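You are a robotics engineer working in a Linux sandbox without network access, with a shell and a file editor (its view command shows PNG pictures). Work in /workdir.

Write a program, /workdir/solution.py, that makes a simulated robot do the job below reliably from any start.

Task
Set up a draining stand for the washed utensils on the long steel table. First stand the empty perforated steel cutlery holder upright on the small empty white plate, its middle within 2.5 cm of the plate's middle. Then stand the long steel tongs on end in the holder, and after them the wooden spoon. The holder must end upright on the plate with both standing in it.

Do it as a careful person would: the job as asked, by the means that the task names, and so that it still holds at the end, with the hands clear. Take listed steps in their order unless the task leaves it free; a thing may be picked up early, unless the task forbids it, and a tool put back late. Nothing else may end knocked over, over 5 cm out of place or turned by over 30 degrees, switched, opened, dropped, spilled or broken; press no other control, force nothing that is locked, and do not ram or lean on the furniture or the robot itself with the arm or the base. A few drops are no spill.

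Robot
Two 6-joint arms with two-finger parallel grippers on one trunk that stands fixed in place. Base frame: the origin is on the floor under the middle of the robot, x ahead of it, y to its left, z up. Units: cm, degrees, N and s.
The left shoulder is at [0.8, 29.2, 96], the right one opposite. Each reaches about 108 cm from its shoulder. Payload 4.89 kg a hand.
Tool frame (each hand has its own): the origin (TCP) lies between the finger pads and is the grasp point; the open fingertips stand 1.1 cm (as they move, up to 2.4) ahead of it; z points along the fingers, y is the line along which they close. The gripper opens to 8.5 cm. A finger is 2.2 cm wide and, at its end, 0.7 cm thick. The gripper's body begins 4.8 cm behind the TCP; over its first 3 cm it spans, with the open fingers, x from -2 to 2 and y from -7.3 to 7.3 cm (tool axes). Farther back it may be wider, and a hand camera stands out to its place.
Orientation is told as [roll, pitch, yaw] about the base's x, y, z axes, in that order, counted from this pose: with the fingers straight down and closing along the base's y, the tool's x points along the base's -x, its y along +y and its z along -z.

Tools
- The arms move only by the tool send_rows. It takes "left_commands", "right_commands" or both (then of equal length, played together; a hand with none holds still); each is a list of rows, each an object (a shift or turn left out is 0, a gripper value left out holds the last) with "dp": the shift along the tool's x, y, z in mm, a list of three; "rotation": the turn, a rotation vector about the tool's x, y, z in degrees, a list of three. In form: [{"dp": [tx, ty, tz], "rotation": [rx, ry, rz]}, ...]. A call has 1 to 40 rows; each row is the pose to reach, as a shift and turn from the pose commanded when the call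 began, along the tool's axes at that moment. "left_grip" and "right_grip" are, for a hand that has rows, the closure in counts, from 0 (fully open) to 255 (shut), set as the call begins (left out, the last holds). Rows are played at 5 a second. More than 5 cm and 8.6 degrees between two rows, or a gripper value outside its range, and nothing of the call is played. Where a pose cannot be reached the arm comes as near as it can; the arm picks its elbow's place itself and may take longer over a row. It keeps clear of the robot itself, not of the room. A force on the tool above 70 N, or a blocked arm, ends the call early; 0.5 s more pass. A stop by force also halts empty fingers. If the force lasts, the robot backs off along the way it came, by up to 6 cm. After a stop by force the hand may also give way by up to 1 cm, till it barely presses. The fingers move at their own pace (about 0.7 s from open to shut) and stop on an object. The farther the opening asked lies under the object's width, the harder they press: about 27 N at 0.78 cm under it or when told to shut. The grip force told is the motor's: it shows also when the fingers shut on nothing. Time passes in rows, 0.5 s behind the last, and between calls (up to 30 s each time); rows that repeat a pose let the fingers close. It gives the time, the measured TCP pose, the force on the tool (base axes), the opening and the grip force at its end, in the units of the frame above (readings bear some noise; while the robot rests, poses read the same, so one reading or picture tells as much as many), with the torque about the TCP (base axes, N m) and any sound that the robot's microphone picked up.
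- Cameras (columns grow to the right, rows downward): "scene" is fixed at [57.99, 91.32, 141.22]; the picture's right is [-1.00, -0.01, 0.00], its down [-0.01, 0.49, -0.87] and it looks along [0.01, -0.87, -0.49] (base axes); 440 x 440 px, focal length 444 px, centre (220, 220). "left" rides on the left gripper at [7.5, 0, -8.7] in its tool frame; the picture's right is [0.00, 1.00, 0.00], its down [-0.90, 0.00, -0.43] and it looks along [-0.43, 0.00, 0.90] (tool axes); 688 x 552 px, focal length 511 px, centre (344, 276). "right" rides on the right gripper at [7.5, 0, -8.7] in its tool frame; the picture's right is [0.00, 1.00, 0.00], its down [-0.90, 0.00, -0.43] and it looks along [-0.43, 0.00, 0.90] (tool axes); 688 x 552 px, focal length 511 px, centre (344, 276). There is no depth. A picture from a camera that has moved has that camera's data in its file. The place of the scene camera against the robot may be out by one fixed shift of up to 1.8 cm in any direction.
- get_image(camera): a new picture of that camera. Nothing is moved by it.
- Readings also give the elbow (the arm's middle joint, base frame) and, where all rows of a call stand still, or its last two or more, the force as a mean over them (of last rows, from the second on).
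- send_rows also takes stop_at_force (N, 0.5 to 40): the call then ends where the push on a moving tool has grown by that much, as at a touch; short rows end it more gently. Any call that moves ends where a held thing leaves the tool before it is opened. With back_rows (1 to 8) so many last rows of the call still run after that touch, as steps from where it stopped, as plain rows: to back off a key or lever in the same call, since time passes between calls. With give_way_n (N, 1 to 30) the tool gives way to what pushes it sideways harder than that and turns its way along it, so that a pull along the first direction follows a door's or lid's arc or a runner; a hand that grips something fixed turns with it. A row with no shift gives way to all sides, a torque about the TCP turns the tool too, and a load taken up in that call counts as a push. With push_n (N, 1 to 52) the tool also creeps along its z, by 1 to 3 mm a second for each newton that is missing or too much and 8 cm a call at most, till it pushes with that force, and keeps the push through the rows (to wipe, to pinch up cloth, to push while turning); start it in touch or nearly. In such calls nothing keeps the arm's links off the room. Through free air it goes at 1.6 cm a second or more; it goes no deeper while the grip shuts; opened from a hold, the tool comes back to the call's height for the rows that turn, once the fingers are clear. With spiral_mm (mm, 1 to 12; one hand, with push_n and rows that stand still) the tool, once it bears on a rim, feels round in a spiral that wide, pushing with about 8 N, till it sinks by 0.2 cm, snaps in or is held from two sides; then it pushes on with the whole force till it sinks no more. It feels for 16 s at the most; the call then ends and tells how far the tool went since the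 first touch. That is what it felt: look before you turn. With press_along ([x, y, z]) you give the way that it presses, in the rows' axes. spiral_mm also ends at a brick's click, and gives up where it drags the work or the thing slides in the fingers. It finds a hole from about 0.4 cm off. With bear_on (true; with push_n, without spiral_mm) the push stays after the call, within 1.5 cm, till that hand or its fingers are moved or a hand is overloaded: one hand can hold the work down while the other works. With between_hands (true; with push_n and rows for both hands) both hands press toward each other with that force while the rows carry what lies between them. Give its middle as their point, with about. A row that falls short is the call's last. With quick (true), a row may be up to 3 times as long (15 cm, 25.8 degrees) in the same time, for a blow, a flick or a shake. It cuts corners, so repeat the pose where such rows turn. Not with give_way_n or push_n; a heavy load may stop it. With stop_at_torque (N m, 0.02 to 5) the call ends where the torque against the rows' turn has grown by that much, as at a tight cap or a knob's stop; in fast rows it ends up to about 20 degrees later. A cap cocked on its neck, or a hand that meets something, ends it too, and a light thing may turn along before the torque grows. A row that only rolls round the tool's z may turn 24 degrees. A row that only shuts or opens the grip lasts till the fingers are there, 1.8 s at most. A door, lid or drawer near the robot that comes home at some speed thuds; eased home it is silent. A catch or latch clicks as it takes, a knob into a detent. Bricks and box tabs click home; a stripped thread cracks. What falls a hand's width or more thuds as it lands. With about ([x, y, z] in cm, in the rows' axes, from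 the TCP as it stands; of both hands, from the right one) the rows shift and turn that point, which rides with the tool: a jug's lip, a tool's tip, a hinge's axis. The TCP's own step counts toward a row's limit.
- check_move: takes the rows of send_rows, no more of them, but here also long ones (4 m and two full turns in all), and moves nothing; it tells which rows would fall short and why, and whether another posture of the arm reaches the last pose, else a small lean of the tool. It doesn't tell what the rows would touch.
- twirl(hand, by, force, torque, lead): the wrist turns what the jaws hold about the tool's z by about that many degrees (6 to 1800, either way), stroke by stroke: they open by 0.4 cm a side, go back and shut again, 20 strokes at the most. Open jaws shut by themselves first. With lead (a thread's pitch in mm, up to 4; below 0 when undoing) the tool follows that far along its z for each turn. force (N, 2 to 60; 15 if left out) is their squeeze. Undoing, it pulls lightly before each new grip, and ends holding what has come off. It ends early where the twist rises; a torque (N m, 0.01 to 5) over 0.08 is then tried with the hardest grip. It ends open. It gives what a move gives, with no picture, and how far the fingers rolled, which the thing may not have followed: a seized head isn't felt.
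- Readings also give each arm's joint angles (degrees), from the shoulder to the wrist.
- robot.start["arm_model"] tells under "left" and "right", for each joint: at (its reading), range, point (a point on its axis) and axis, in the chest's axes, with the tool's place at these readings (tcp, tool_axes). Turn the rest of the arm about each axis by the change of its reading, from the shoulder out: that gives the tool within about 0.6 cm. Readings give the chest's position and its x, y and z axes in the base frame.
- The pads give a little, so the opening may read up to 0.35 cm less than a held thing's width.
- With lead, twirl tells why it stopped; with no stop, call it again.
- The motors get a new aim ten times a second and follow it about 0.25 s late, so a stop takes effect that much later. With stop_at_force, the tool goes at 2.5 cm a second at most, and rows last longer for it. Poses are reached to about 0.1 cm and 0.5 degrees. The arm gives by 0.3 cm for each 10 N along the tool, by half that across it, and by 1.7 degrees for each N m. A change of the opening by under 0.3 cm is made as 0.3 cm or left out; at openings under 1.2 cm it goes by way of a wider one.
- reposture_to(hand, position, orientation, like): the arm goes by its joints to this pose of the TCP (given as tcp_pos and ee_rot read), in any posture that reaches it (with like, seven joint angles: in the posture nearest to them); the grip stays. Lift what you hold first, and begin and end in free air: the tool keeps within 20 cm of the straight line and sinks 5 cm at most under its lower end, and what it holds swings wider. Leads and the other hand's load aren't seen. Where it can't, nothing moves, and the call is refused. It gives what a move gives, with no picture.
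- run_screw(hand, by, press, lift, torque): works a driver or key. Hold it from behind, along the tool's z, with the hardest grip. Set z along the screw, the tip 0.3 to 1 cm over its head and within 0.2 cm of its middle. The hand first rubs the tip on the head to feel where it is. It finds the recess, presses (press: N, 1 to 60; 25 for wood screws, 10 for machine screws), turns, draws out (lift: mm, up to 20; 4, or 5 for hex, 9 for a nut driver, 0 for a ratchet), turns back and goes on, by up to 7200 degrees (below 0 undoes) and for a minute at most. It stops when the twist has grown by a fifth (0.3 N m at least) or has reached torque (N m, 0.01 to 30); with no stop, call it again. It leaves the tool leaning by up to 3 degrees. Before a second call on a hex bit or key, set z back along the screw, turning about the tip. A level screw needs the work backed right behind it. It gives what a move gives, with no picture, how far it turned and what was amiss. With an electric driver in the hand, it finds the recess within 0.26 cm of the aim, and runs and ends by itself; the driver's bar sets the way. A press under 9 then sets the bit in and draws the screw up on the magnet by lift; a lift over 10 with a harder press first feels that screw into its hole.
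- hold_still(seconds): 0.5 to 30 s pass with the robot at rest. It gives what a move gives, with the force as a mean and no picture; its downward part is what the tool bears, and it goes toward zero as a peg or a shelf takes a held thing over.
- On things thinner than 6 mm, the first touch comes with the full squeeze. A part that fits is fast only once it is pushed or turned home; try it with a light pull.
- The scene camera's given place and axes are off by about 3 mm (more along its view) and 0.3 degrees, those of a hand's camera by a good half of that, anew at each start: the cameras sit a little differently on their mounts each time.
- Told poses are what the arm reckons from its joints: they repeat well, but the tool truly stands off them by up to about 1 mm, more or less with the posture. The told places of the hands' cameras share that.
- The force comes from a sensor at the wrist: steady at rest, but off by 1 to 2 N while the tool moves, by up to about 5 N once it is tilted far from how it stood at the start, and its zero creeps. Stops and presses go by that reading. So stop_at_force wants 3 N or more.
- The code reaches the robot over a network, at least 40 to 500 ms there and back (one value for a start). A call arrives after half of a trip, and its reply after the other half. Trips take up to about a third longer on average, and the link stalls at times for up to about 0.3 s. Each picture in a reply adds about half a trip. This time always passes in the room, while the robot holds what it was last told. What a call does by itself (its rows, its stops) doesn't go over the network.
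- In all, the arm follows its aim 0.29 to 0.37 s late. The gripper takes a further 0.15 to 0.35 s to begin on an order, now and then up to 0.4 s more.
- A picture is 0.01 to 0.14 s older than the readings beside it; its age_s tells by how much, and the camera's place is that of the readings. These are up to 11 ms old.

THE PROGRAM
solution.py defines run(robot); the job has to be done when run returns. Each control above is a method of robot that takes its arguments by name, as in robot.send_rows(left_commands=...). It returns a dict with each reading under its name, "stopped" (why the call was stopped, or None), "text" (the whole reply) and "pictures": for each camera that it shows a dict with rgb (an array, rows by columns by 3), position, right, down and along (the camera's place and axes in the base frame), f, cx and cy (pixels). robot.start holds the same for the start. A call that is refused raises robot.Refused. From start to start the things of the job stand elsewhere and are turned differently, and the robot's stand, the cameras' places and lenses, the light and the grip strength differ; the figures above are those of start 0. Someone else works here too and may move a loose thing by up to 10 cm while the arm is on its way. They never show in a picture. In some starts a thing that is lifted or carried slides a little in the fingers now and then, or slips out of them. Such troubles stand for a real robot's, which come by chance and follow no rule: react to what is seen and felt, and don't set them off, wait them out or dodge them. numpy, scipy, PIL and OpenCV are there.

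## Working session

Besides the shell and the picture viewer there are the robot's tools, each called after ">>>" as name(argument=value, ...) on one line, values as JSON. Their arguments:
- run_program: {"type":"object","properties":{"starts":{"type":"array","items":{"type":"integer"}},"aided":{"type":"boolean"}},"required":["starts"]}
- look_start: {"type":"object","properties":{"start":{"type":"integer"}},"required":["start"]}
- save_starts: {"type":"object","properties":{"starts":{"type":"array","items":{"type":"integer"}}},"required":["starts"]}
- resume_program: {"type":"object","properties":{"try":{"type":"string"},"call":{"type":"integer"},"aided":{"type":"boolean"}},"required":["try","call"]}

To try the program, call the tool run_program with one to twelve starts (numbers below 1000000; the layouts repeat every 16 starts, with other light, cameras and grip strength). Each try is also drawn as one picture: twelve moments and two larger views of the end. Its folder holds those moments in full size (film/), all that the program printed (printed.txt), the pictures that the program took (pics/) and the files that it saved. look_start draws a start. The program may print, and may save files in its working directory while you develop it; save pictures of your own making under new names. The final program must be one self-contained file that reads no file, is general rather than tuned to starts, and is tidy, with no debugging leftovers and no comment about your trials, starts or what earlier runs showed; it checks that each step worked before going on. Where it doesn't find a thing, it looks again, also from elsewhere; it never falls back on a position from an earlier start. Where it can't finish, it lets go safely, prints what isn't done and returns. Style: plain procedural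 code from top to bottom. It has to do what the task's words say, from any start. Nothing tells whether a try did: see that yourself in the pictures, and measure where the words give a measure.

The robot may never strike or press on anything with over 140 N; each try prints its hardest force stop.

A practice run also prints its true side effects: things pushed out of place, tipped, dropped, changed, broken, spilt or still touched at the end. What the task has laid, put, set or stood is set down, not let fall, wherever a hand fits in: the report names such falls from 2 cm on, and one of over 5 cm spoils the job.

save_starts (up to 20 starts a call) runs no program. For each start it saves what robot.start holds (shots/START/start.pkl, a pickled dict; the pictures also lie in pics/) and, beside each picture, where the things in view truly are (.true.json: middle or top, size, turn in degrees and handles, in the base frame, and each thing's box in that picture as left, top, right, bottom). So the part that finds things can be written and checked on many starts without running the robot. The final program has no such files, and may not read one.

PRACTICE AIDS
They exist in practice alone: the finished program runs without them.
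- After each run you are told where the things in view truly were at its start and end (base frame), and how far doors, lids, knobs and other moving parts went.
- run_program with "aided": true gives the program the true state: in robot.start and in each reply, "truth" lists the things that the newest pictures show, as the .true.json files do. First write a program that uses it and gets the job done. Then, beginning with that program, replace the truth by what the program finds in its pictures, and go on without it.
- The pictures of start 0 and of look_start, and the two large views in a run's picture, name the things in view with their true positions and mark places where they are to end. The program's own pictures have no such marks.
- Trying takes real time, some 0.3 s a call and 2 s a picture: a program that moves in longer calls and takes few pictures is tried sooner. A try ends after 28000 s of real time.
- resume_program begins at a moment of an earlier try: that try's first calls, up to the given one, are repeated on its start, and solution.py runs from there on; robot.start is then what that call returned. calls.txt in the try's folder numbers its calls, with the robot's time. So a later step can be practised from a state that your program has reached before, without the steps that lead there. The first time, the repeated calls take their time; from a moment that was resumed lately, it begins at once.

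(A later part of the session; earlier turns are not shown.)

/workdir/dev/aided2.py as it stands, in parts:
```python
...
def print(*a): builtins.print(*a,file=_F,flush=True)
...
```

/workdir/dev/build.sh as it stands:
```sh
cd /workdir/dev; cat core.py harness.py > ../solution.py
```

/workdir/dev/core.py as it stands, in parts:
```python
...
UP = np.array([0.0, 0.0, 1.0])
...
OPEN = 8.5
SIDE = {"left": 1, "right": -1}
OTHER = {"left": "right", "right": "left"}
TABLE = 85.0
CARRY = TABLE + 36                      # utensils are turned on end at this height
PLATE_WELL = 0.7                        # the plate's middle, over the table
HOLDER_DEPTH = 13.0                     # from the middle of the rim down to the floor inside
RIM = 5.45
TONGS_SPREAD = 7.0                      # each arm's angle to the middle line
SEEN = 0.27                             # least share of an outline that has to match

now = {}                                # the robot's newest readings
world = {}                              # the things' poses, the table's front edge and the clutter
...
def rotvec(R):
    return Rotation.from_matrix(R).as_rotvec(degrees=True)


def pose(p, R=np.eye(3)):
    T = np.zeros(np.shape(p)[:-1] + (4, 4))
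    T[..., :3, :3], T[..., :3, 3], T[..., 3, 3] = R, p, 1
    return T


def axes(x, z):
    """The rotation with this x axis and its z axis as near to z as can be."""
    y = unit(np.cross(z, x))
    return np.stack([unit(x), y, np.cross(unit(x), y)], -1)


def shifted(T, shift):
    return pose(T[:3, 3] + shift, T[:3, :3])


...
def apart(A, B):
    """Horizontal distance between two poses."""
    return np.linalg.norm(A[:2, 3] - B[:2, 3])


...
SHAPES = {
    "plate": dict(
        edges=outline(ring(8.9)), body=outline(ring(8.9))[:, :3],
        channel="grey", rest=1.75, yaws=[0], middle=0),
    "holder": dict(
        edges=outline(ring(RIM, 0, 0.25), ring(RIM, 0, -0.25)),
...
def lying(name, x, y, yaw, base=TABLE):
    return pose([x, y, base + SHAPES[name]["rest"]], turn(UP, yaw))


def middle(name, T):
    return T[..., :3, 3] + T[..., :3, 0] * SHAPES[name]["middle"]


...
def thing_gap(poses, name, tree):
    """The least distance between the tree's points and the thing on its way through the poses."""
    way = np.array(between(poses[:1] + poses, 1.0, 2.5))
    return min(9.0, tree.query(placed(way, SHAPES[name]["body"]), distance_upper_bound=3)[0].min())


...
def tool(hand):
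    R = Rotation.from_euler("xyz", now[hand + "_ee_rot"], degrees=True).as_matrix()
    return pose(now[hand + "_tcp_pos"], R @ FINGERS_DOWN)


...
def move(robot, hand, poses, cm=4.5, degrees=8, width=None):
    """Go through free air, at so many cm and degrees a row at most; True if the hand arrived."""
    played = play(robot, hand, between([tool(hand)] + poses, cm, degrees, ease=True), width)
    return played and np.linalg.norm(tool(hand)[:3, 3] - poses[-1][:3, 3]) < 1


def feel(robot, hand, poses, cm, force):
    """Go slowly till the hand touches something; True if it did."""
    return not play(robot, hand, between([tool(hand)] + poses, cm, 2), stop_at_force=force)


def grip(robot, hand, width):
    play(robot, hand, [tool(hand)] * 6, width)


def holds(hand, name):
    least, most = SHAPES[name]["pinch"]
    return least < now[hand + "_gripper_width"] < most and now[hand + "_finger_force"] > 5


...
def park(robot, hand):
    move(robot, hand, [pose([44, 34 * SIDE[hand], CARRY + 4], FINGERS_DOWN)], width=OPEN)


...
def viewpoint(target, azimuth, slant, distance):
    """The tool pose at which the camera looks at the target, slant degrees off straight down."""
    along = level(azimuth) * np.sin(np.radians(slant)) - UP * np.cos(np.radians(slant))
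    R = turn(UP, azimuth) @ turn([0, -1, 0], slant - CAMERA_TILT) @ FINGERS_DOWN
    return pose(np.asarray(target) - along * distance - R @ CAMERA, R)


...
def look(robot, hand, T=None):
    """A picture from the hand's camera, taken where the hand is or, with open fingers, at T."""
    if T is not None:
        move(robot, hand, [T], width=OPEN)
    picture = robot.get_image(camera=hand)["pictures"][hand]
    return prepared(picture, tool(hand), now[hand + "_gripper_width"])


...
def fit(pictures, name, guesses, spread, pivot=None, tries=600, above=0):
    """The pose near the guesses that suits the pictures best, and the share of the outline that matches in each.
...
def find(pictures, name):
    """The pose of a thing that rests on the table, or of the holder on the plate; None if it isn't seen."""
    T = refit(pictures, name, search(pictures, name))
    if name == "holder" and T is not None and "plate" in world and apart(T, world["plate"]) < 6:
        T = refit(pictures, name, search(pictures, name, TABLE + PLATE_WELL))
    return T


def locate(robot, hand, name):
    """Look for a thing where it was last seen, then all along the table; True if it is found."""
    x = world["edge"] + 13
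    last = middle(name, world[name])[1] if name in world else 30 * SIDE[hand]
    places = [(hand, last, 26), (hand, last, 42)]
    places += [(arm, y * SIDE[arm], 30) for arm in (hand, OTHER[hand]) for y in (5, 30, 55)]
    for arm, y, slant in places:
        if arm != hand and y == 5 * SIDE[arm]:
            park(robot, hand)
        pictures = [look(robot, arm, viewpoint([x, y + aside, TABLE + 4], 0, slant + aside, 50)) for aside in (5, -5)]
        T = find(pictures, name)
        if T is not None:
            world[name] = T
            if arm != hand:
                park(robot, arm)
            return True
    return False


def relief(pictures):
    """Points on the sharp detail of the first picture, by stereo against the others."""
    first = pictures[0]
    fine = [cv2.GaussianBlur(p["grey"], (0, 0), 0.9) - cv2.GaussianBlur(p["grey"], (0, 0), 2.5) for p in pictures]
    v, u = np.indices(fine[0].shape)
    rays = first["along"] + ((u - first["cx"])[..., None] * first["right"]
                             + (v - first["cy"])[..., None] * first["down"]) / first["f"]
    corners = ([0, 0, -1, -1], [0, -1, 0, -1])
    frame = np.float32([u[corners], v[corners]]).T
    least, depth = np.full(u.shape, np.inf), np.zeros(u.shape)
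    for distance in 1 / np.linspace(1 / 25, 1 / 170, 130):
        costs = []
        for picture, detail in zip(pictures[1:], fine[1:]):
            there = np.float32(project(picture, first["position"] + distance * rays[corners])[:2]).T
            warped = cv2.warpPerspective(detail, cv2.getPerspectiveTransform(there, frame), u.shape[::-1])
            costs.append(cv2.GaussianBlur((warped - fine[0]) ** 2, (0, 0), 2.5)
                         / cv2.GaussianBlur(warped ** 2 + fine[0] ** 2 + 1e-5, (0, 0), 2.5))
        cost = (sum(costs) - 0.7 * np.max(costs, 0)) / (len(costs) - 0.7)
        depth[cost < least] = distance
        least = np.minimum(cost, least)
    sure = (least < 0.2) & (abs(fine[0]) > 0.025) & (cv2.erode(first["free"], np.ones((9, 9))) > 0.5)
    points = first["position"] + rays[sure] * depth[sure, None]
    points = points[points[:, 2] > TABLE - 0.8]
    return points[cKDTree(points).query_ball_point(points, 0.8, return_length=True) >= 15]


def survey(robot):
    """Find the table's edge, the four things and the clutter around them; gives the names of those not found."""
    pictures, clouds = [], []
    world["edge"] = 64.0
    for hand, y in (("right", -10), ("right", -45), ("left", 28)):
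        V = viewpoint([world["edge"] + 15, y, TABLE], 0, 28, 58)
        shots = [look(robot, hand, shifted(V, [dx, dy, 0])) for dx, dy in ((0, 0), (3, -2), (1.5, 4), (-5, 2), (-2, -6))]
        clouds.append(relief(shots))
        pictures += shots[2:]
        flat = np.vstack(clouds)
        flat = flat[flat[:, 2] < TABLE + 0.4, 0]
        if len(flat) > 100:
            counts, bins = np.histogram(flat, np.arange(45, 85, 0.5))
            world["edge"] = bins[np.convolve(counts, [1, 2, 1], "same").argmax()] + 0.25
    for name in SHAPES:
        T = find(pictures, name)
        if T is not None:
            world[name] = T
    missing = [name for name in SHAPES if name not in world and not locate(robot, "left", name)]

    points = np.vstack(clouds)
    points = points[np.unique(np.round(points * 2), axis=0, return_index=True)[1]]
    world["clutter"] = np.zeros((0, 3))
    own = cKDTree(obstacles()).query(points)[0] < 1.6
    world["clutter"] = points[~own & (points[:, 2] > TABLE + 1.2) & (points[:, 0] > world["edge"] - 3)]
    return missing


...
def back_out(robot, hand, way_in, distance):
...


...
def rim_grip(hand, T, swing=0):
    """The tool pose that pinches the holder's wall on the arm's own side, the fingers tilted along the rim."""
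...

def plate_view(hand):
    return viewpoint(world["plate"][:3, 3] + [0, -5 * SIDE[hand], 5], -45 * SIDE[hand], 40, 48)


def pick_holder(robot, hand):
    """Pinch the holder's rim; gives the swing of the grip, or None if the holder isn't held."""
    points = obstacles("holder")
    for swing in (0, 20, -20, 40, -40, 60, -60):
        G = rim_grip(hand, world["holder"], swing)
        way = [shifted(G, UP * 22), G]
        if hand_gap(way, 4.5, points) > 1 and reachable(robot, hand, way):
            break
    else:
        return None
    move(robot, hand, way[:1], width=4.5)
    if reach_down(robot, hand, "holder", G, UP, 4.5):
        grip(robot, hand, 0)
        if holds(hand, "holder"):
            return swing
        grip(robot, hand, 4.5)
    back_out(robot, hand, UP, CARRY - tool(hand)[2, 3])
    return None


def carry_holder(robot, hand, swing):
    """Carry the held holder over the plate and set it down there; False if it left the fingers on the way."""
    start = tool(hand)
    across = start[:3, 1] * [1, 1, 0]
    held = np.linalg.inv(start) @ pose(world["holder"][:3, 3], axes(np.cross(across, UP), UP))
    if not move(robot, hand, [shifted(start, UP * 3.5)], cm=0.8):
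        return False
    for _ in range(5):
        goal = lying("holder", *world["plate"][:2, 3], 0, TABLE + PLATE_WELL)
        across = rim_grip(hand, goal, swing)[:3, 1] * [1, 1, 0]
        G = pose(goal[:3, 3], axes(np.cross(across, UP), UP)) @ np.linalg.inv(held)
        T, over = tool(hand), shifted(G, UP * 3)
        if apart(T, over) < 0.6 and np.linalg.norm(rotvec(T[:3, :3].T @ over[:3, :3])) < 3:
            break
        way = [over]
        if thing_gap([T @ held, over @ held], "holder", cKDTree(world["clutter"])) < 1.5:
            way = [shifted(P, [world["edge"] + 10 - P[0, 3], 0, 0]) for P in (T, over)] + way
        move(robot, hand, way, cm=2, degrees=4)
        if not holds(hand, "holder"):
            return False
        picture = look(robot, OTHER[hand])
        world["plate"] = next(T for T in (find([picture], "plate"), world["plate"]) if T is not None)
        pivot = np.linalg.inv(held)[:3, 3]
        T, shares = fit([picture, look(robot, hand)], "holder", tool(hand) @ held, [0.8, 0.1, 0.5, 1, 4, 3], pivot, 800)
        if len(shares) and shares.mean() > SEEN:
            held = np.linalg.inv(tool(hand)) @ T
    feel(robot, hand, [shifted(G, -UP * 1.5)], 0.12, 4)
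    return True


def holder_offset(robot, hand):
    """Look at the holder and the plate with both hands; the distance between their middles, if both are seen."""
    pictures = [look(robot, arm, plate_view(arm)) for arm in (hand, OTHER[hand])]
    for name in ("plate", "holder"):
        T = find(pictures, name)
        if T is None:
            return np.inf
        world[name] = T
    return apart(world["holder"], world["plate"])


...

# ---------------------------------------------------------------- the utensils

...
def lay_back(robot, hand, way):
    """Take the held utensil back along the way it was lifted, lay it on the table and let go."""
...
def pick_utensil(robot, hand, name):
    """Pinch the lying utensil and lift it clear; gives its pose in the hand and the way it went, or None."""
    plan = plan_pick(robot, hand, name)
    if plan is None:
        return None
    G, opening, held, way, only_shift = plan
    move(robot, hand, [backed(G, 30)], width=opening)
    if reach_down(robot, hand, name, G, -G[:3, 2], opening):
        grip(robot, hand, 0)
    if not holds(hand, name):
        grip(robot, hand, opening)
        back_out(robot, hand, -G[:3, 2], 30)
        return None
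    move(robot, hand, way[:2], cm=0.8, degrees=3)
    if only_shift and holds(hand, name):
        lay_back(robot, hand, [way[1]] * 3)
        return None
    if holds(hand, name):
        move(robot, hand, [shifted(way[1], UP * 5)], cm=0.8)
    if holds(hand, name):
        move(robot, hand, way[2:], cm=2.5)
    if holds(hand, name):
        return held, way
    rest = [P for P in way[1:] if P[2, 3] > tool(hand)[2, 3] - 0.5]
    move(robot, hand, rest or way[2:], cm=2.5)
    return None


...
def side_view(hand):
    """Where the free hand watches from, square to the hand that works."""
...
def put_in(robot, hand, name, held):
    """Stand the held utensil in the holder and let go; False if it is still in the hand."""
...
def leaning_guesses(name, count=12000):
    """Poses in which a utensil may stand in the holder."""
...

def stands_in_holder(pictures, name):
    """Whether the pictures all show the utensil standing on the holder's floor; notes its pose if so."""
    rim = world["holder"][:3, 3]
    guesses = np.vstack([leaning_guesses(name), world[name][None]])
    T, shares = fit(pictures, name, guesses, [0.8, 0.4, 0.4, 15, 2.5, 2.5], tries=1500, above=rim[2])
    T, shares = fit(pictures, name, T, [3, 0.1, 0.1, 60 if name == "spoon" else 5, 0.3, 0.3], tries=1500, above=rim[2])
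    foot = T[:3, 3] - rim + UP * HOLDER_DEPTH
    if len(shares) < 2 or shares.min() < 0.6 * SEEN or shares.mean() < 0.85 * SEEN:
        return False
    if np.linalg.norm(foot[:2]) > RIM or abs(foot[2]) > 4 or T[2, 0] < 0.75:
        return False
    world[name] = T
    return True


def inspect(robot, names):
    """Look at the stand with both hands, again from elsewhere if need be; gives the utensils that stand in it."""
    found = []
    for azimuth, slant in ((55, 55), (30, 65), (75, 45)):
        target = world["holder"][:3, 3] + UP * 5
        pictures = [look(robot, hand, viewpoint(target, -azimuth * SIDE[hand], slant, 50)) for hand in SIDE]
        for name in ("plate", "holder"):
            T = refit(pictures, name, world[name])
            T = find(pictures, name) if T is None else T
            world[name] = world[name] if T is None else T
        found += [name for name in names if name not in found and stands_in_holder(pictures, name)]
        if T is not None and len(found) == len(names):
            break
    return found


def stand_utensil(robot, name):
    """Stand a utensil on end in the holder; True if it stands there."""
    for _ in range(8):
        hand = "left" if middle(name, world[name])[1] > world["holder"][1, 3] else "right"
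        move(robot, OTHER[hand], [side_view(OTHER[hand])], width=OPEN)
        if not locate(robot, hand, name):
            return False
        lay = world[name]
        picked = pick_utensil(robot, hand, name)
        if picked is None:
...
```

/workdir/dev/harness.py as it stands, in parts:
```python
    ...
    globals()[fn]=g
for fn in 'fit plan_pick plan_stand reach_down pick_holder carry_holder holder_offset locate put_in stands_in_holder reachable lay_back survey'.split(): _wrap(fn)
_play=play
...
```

View /workdir/dev/t.png

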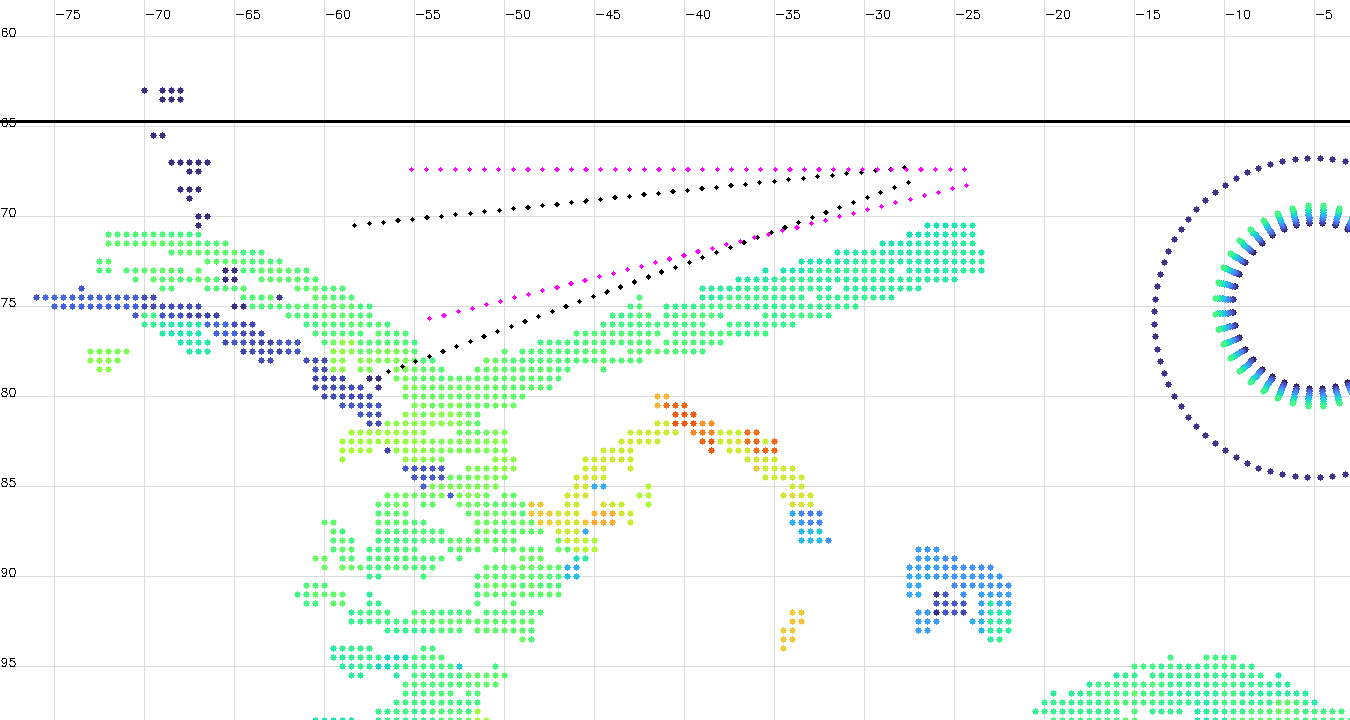

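View /workdir/dev/t2.png

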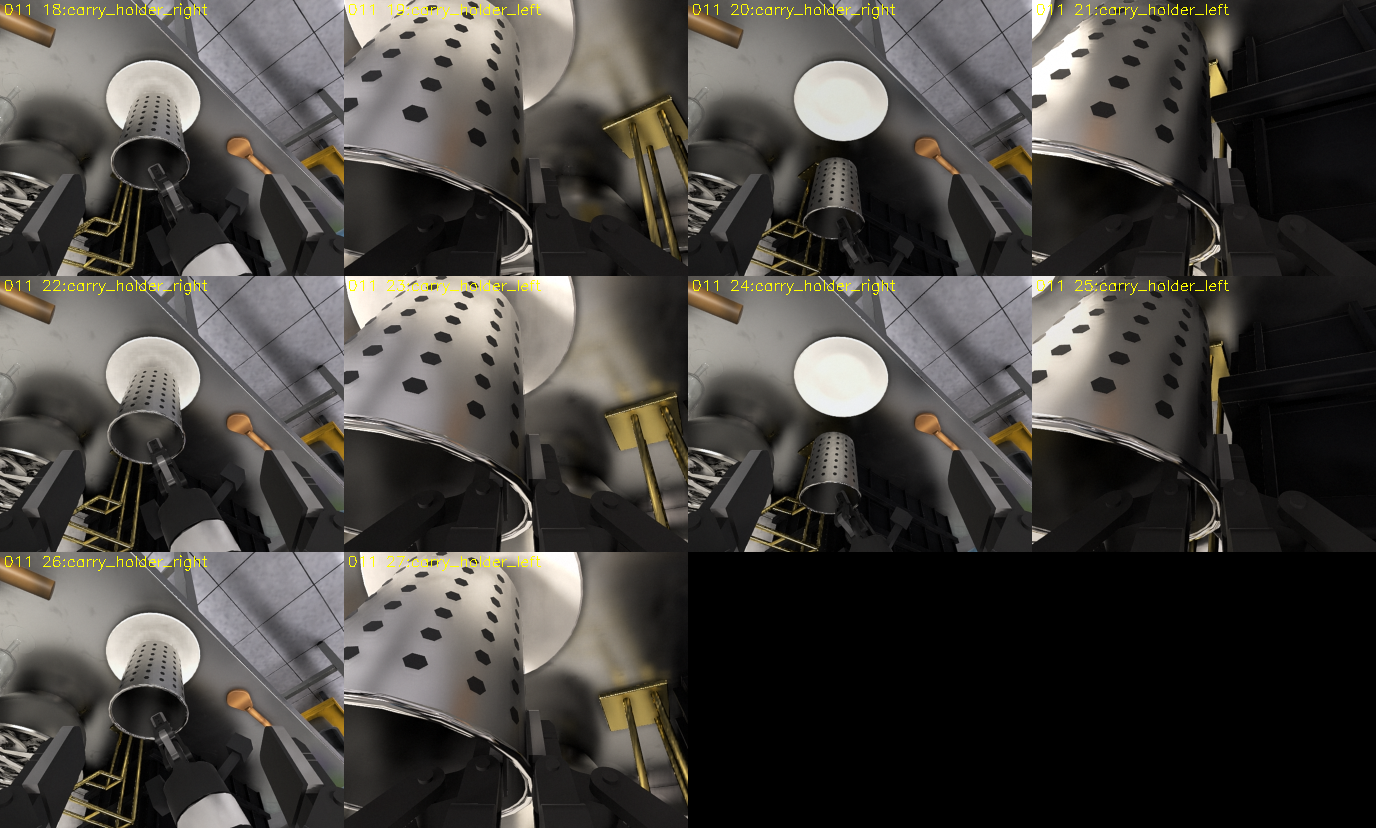

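```bash
cd /workdir/dev; python3 - <<'E'
s=open('core.py').read()
def rep(a,b):
    global s
    assert s.count(a)==1,(s.count(a),a)
    s=s.replace(a,b)
def cut(a,b,new):
    global s
    i=s.index(a); j=s.index(b,i) if b else len(s)
    s=s[:i]+new+s[j:]
rep('''SEEN = 0.27 ''','''CENTRED = 1.6                           # how far the holder may stand off the plate's middle
SEEN = 0.27 ''')
cut('def plate_view','def pick_holder','''def plate_view(hand, azimuth):
    return viewpoint(world["plate"][:3, 3] + [0, -5 * SIDE[hand], 5], -azimuth * SIDE[hand], 40, 48)


''')
cut('def carry_holder','# ---------------------------------------------------------------- the utensils','''def carry_holder(robot, hand, swing):
    """Carry the held holder over the plate, watched by the other hand, and set it down there."""
    start = tool(hand)
    across = start[:3, 1] * [1, 1, 0]
    held = np.linalg.inv(start) @ pose(world["holder"][:3, 3], axes(np.cross(across, UP), UP))
    move(robot, hand, [shifted(start, UP * 3.5)], cm=0.8)
    for attempt in range(5):
        if not holds(hand, "holder"):
            return
        goal = lying("holder", *world["plate"][:2, 3], 0, TABLE + PLATE_WELL)
        across = rim_grip(hand, goal, swing)[:3, 1] * [1, 1, 0]
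        over = pose(goal[:3, 3] + UP * 3, axes(np.cross(across, UP), UP)) @ np.linalg.inv(held)
        T = tool(hand)
        if attempt and apart(T @ held, goal) < 0.6 and np.linalg.norm(rotvec(T[:3, :3].T @ over[:3, :3])) < 3:
            break
        way = [over]
        if thing_gap([T @ held, over @ held], "holder", cKDTree(world["clutter"])) < 1.5:
            way = [shifted(P, [world["edge"] + 10 - P[0, 3], 0, 0]) for P in (T, over)] + way
        move(robot, hand, way, cm=2, degrees=4)
        world["holder"] = tool(hand) @ held
        if holds(hand, "holder"):
            pictures = [look(robot, OTHER[hand], plate_view(OTHER[hand], azimuth)) for azimuth in (35, 65)]
            update(pictures, "plate")
            T, shares = fit(pictures + [look(robot, hand)], "holder", world["holder"], [0.8, 0.1, 0.5, 1, 4, 3],
                            np.linalg.inv(held)[:3, 3], 800)
            if len(shares) and shares.mean() > SEEN:
                held = np.linalg.inv(tool(hand)) @ T
    feel(robot, hand, [shifted(tool(hand), -UP * 6)], 0.12, 4)


def stand_holder(robot):
    """One try at standing the holder on the plate; True if it was taken hold of."""
    hand = "left" if world["holder"][1, 3] >= world["plate"][1, 3] - 6 else "right"
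    move(robot, OTHER[hand], [plate_view(OTHER[hand], 65)], width=OPEN)
    swing = pick_holder(robot, hand)
    if swing is None:
        locate(robot, hand, "holder")
        return False
    carry_holder(robot, hand, swing)
    world["holder"] = lying("holder", *world["holder"][:2, 3], 0, TABLE + PLATE_WELL)
    grip(robot, hand, 3.5)
    back_out(robot, hand, UP, CARRY - tool(hand)[2, 3])
    return True


''')
cut('def locate','def relief','''def update(pictures, name):
    """Note where the pictures show the thing; False if they don't."""
    T = find(pictures, name)
    if T is not None:
        world[name] = T
    return T is not None


def locate(robot, hand, name):
    """Look for a thing where it was last seen, then all along the table; True if it is found."""
    x = world["edge"] + 13
    last = middle(name, world[name])[1] if name in world else 30 * SIDE[hand]
    places = [(hand, last, 26), (hand, last, 42)]
    places += [(arm, y * SIDE[arm], 30) for arm in (hand, OTHER[hand]) for y in (5, 30, 55)]
    for count, (arm, y, slant) in enumerate(places):
        if count in (2, 5):
            park(robot, OTHER[arm])
        pictures = [look(robot, arm, viewpoint([x, y + aside, TABLE + 4], 0, slant + aside, 50)) for aside in (5, -5)]
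        found = update(pictures, name)
        if found:
            break
    if arm != hand:
        park(robot, arm)
    return found


''')
rep('''    for name in SHAPES:
        T = find(pictures, name)
        if T is not None:
            world[name] = T
    missing = [name for name in SHAPES if name not in world and not locate(robot, "left", name)]
''','''    missing = [name for name in SHAPES if not update(pictures, name) and not locate(robot, "left", name)]
''')
rep('''    if holds(hand, name):
        move(robot, hand, [shifted(way[1], UP * 5)], cm=0.8)
    if holds(hand, name):
        move(robot, hand, way[2:], cm=2.5)
''','''    if holds(hand, name):
        move(robot, hand, way[2:], cm=2)
''')
cut('def stands_in_holder',None,'''def stands_in_holder(pictures, name):
    """Whether the pictures all show the utensil standing on the holder's floor; notes its pose if so."""
    rim = world["holder"][:3, 3]
    guesses = np.vstack([leaning_guesses(name), world[name][None]])
    T, shares = fit(pictures, name, guesses, [0.8, 0.4, 0.4, 15, 2.5, 2.5], tries=1500, above=rim[2])
    T, shares = fit(pictures, name, T, [3, 0.1, 0.1, 60 if name == "spoon" else 5, 0.3, 0.3], tries=1500, above=rim[2])
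    foot = T[:3, 3] - rim + UP * HOLDER_DEPTH
    if len(shares) < 2 or shares.min() < SEEN or shares.mean() < 1.4 * SEEN:
        return False
    if np.linalg.norm(foot[:2]) > RIM or abs(foot[2]) > 5 or T[2, 0] < 0.75:
        return False
    world[name] = T
    return True


def inspect(robot, names):
    """Look at the stand with both hands, again from elsewhere if need be; gives those utensils that stand in it."""
    found = []
    for azimuth, slant in ((55, 55), (30, 65), (75, 45)):
        target = world["plate"][:3, 3] + UP * 17
        pictures = [look(robot, hand, viewpoint(target, -azimuth * SIDE[hand], slant, 50)) for hand in SIDE]
        unseen = [name for name in ("plate", "holder") if not update(pictures, name)]
        found += [name for name in names if name not in found and stands_in_holder(pictures, name)]
        if not unseen and len(found) == len(names):
            break
    for name in unseen:
        locate(robot, "left", name)
    return found


def stand_utensil(robot, name):
    """One try at standing a utensil on end in the holder; True if it left the hand there or on the way."""
    hand = "left" if middle(name, world[name])[1] > world["holder"][1, 3] else "right"
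    move(robot, OTHER[hand], [side_view(OTHER[hand])], width=OPEN)
    picked = locate(robot, hand, name) and pick_utensil(robot, hand, name)
    if not picked:
        return False
    held, way = picked
    if put_in(robot, hand, name, held):
        return True
    lay_back(robot, hand, way)
    return False


# ---------------------------------------------------------------- the job

def undone(inside):
    """The things that aren't in their places, in the order of the job."""
    on_plate = apart(world["holder"], world["plate"]) < CENTRED
    return ["holder"] * (not on_plate) + [name for name in ("tongs", "spoon") if name not in inside]


def run(robot):
    now.update(robot.start)
    missing = survey(robot)
    inside, tries = [], dict.fromkeys(SHAPES, 0)
    while not missing and undone(inside) and tries[undone(inside)[0]] < 6:
        name = undone(inside)[0]
        tries[name] += 1
        if name == "holder" and stand_holder(robot):
            inside = inspect(robot, inside)
        elif name != "holder" and stand_utensil(robot, name):
            inside = inspect(robot, inside + [name])
    for hand in SIDE:
        park(robot, hand)
    if missing:
        print("Nothing is done. Not found:", ", ".join(missing))
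    elif undone(inside):
        print("Not done. Not in place:", ", ".join(undone(inside)))
    else:
        print(f"Done. The holder is {apart(world['holder'], world['plate']):.1f} cm off the plate's middle.")
''')
open('core.py','w').write(s)
h=open('harness.py').read()
h=h.replace('holder_offset locate','locate').replace('lay_back survey','lay_back survey inspect')
open('harness.py','w').write(h)
E
sh build.sh; python3 -c "import core"
```

```text
(no output)
```

>>> run_program(starts=[32], aided=true)

```text
start 32: the program ran to its end; ended at 373 s after 199 calls; force stops 0; side effects: heap paddle was pushed out of place; heap tool was pushed out of place; picture: runs/012_start32/film.png
truly, at the start (base frame, cm): cutlery holder middle [82.0, 16.2, 91.8], turned 72.0 degrees; side plate middle [75.6, -5.1, 85.9], turned 14.0 degrees; long tongs middle [69.4, -42.7, 86.3], turned -77.0 degrees; wooden spoon middle [71.0, 30.8, 85.8], turned -90.0 degrees
truly, at the end (base frame, cm): cutlery holder middle [75.2, -5.0, 92.5], turned 47.0 degrees; side plate middle [75.6, -5.1, 85.9], turned 14.0 degrees; long tongs middle [79.2, -5.4, 101.9], turned 23.0 degrees; wooden spoon middle [74.2, -10.3, 101.5], turned -90.0 degrees; serving spoon middle [83.4, -40.7, 100.0], turned 119.0 degrees
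truly, parts that move: tongs arm turns from 0 (shut) to 14 (open) degrees: -0 at the start, -0 to -0 on the way, -0 at the end
Done. The holder is 0.4 cm off the plate's middle.
```

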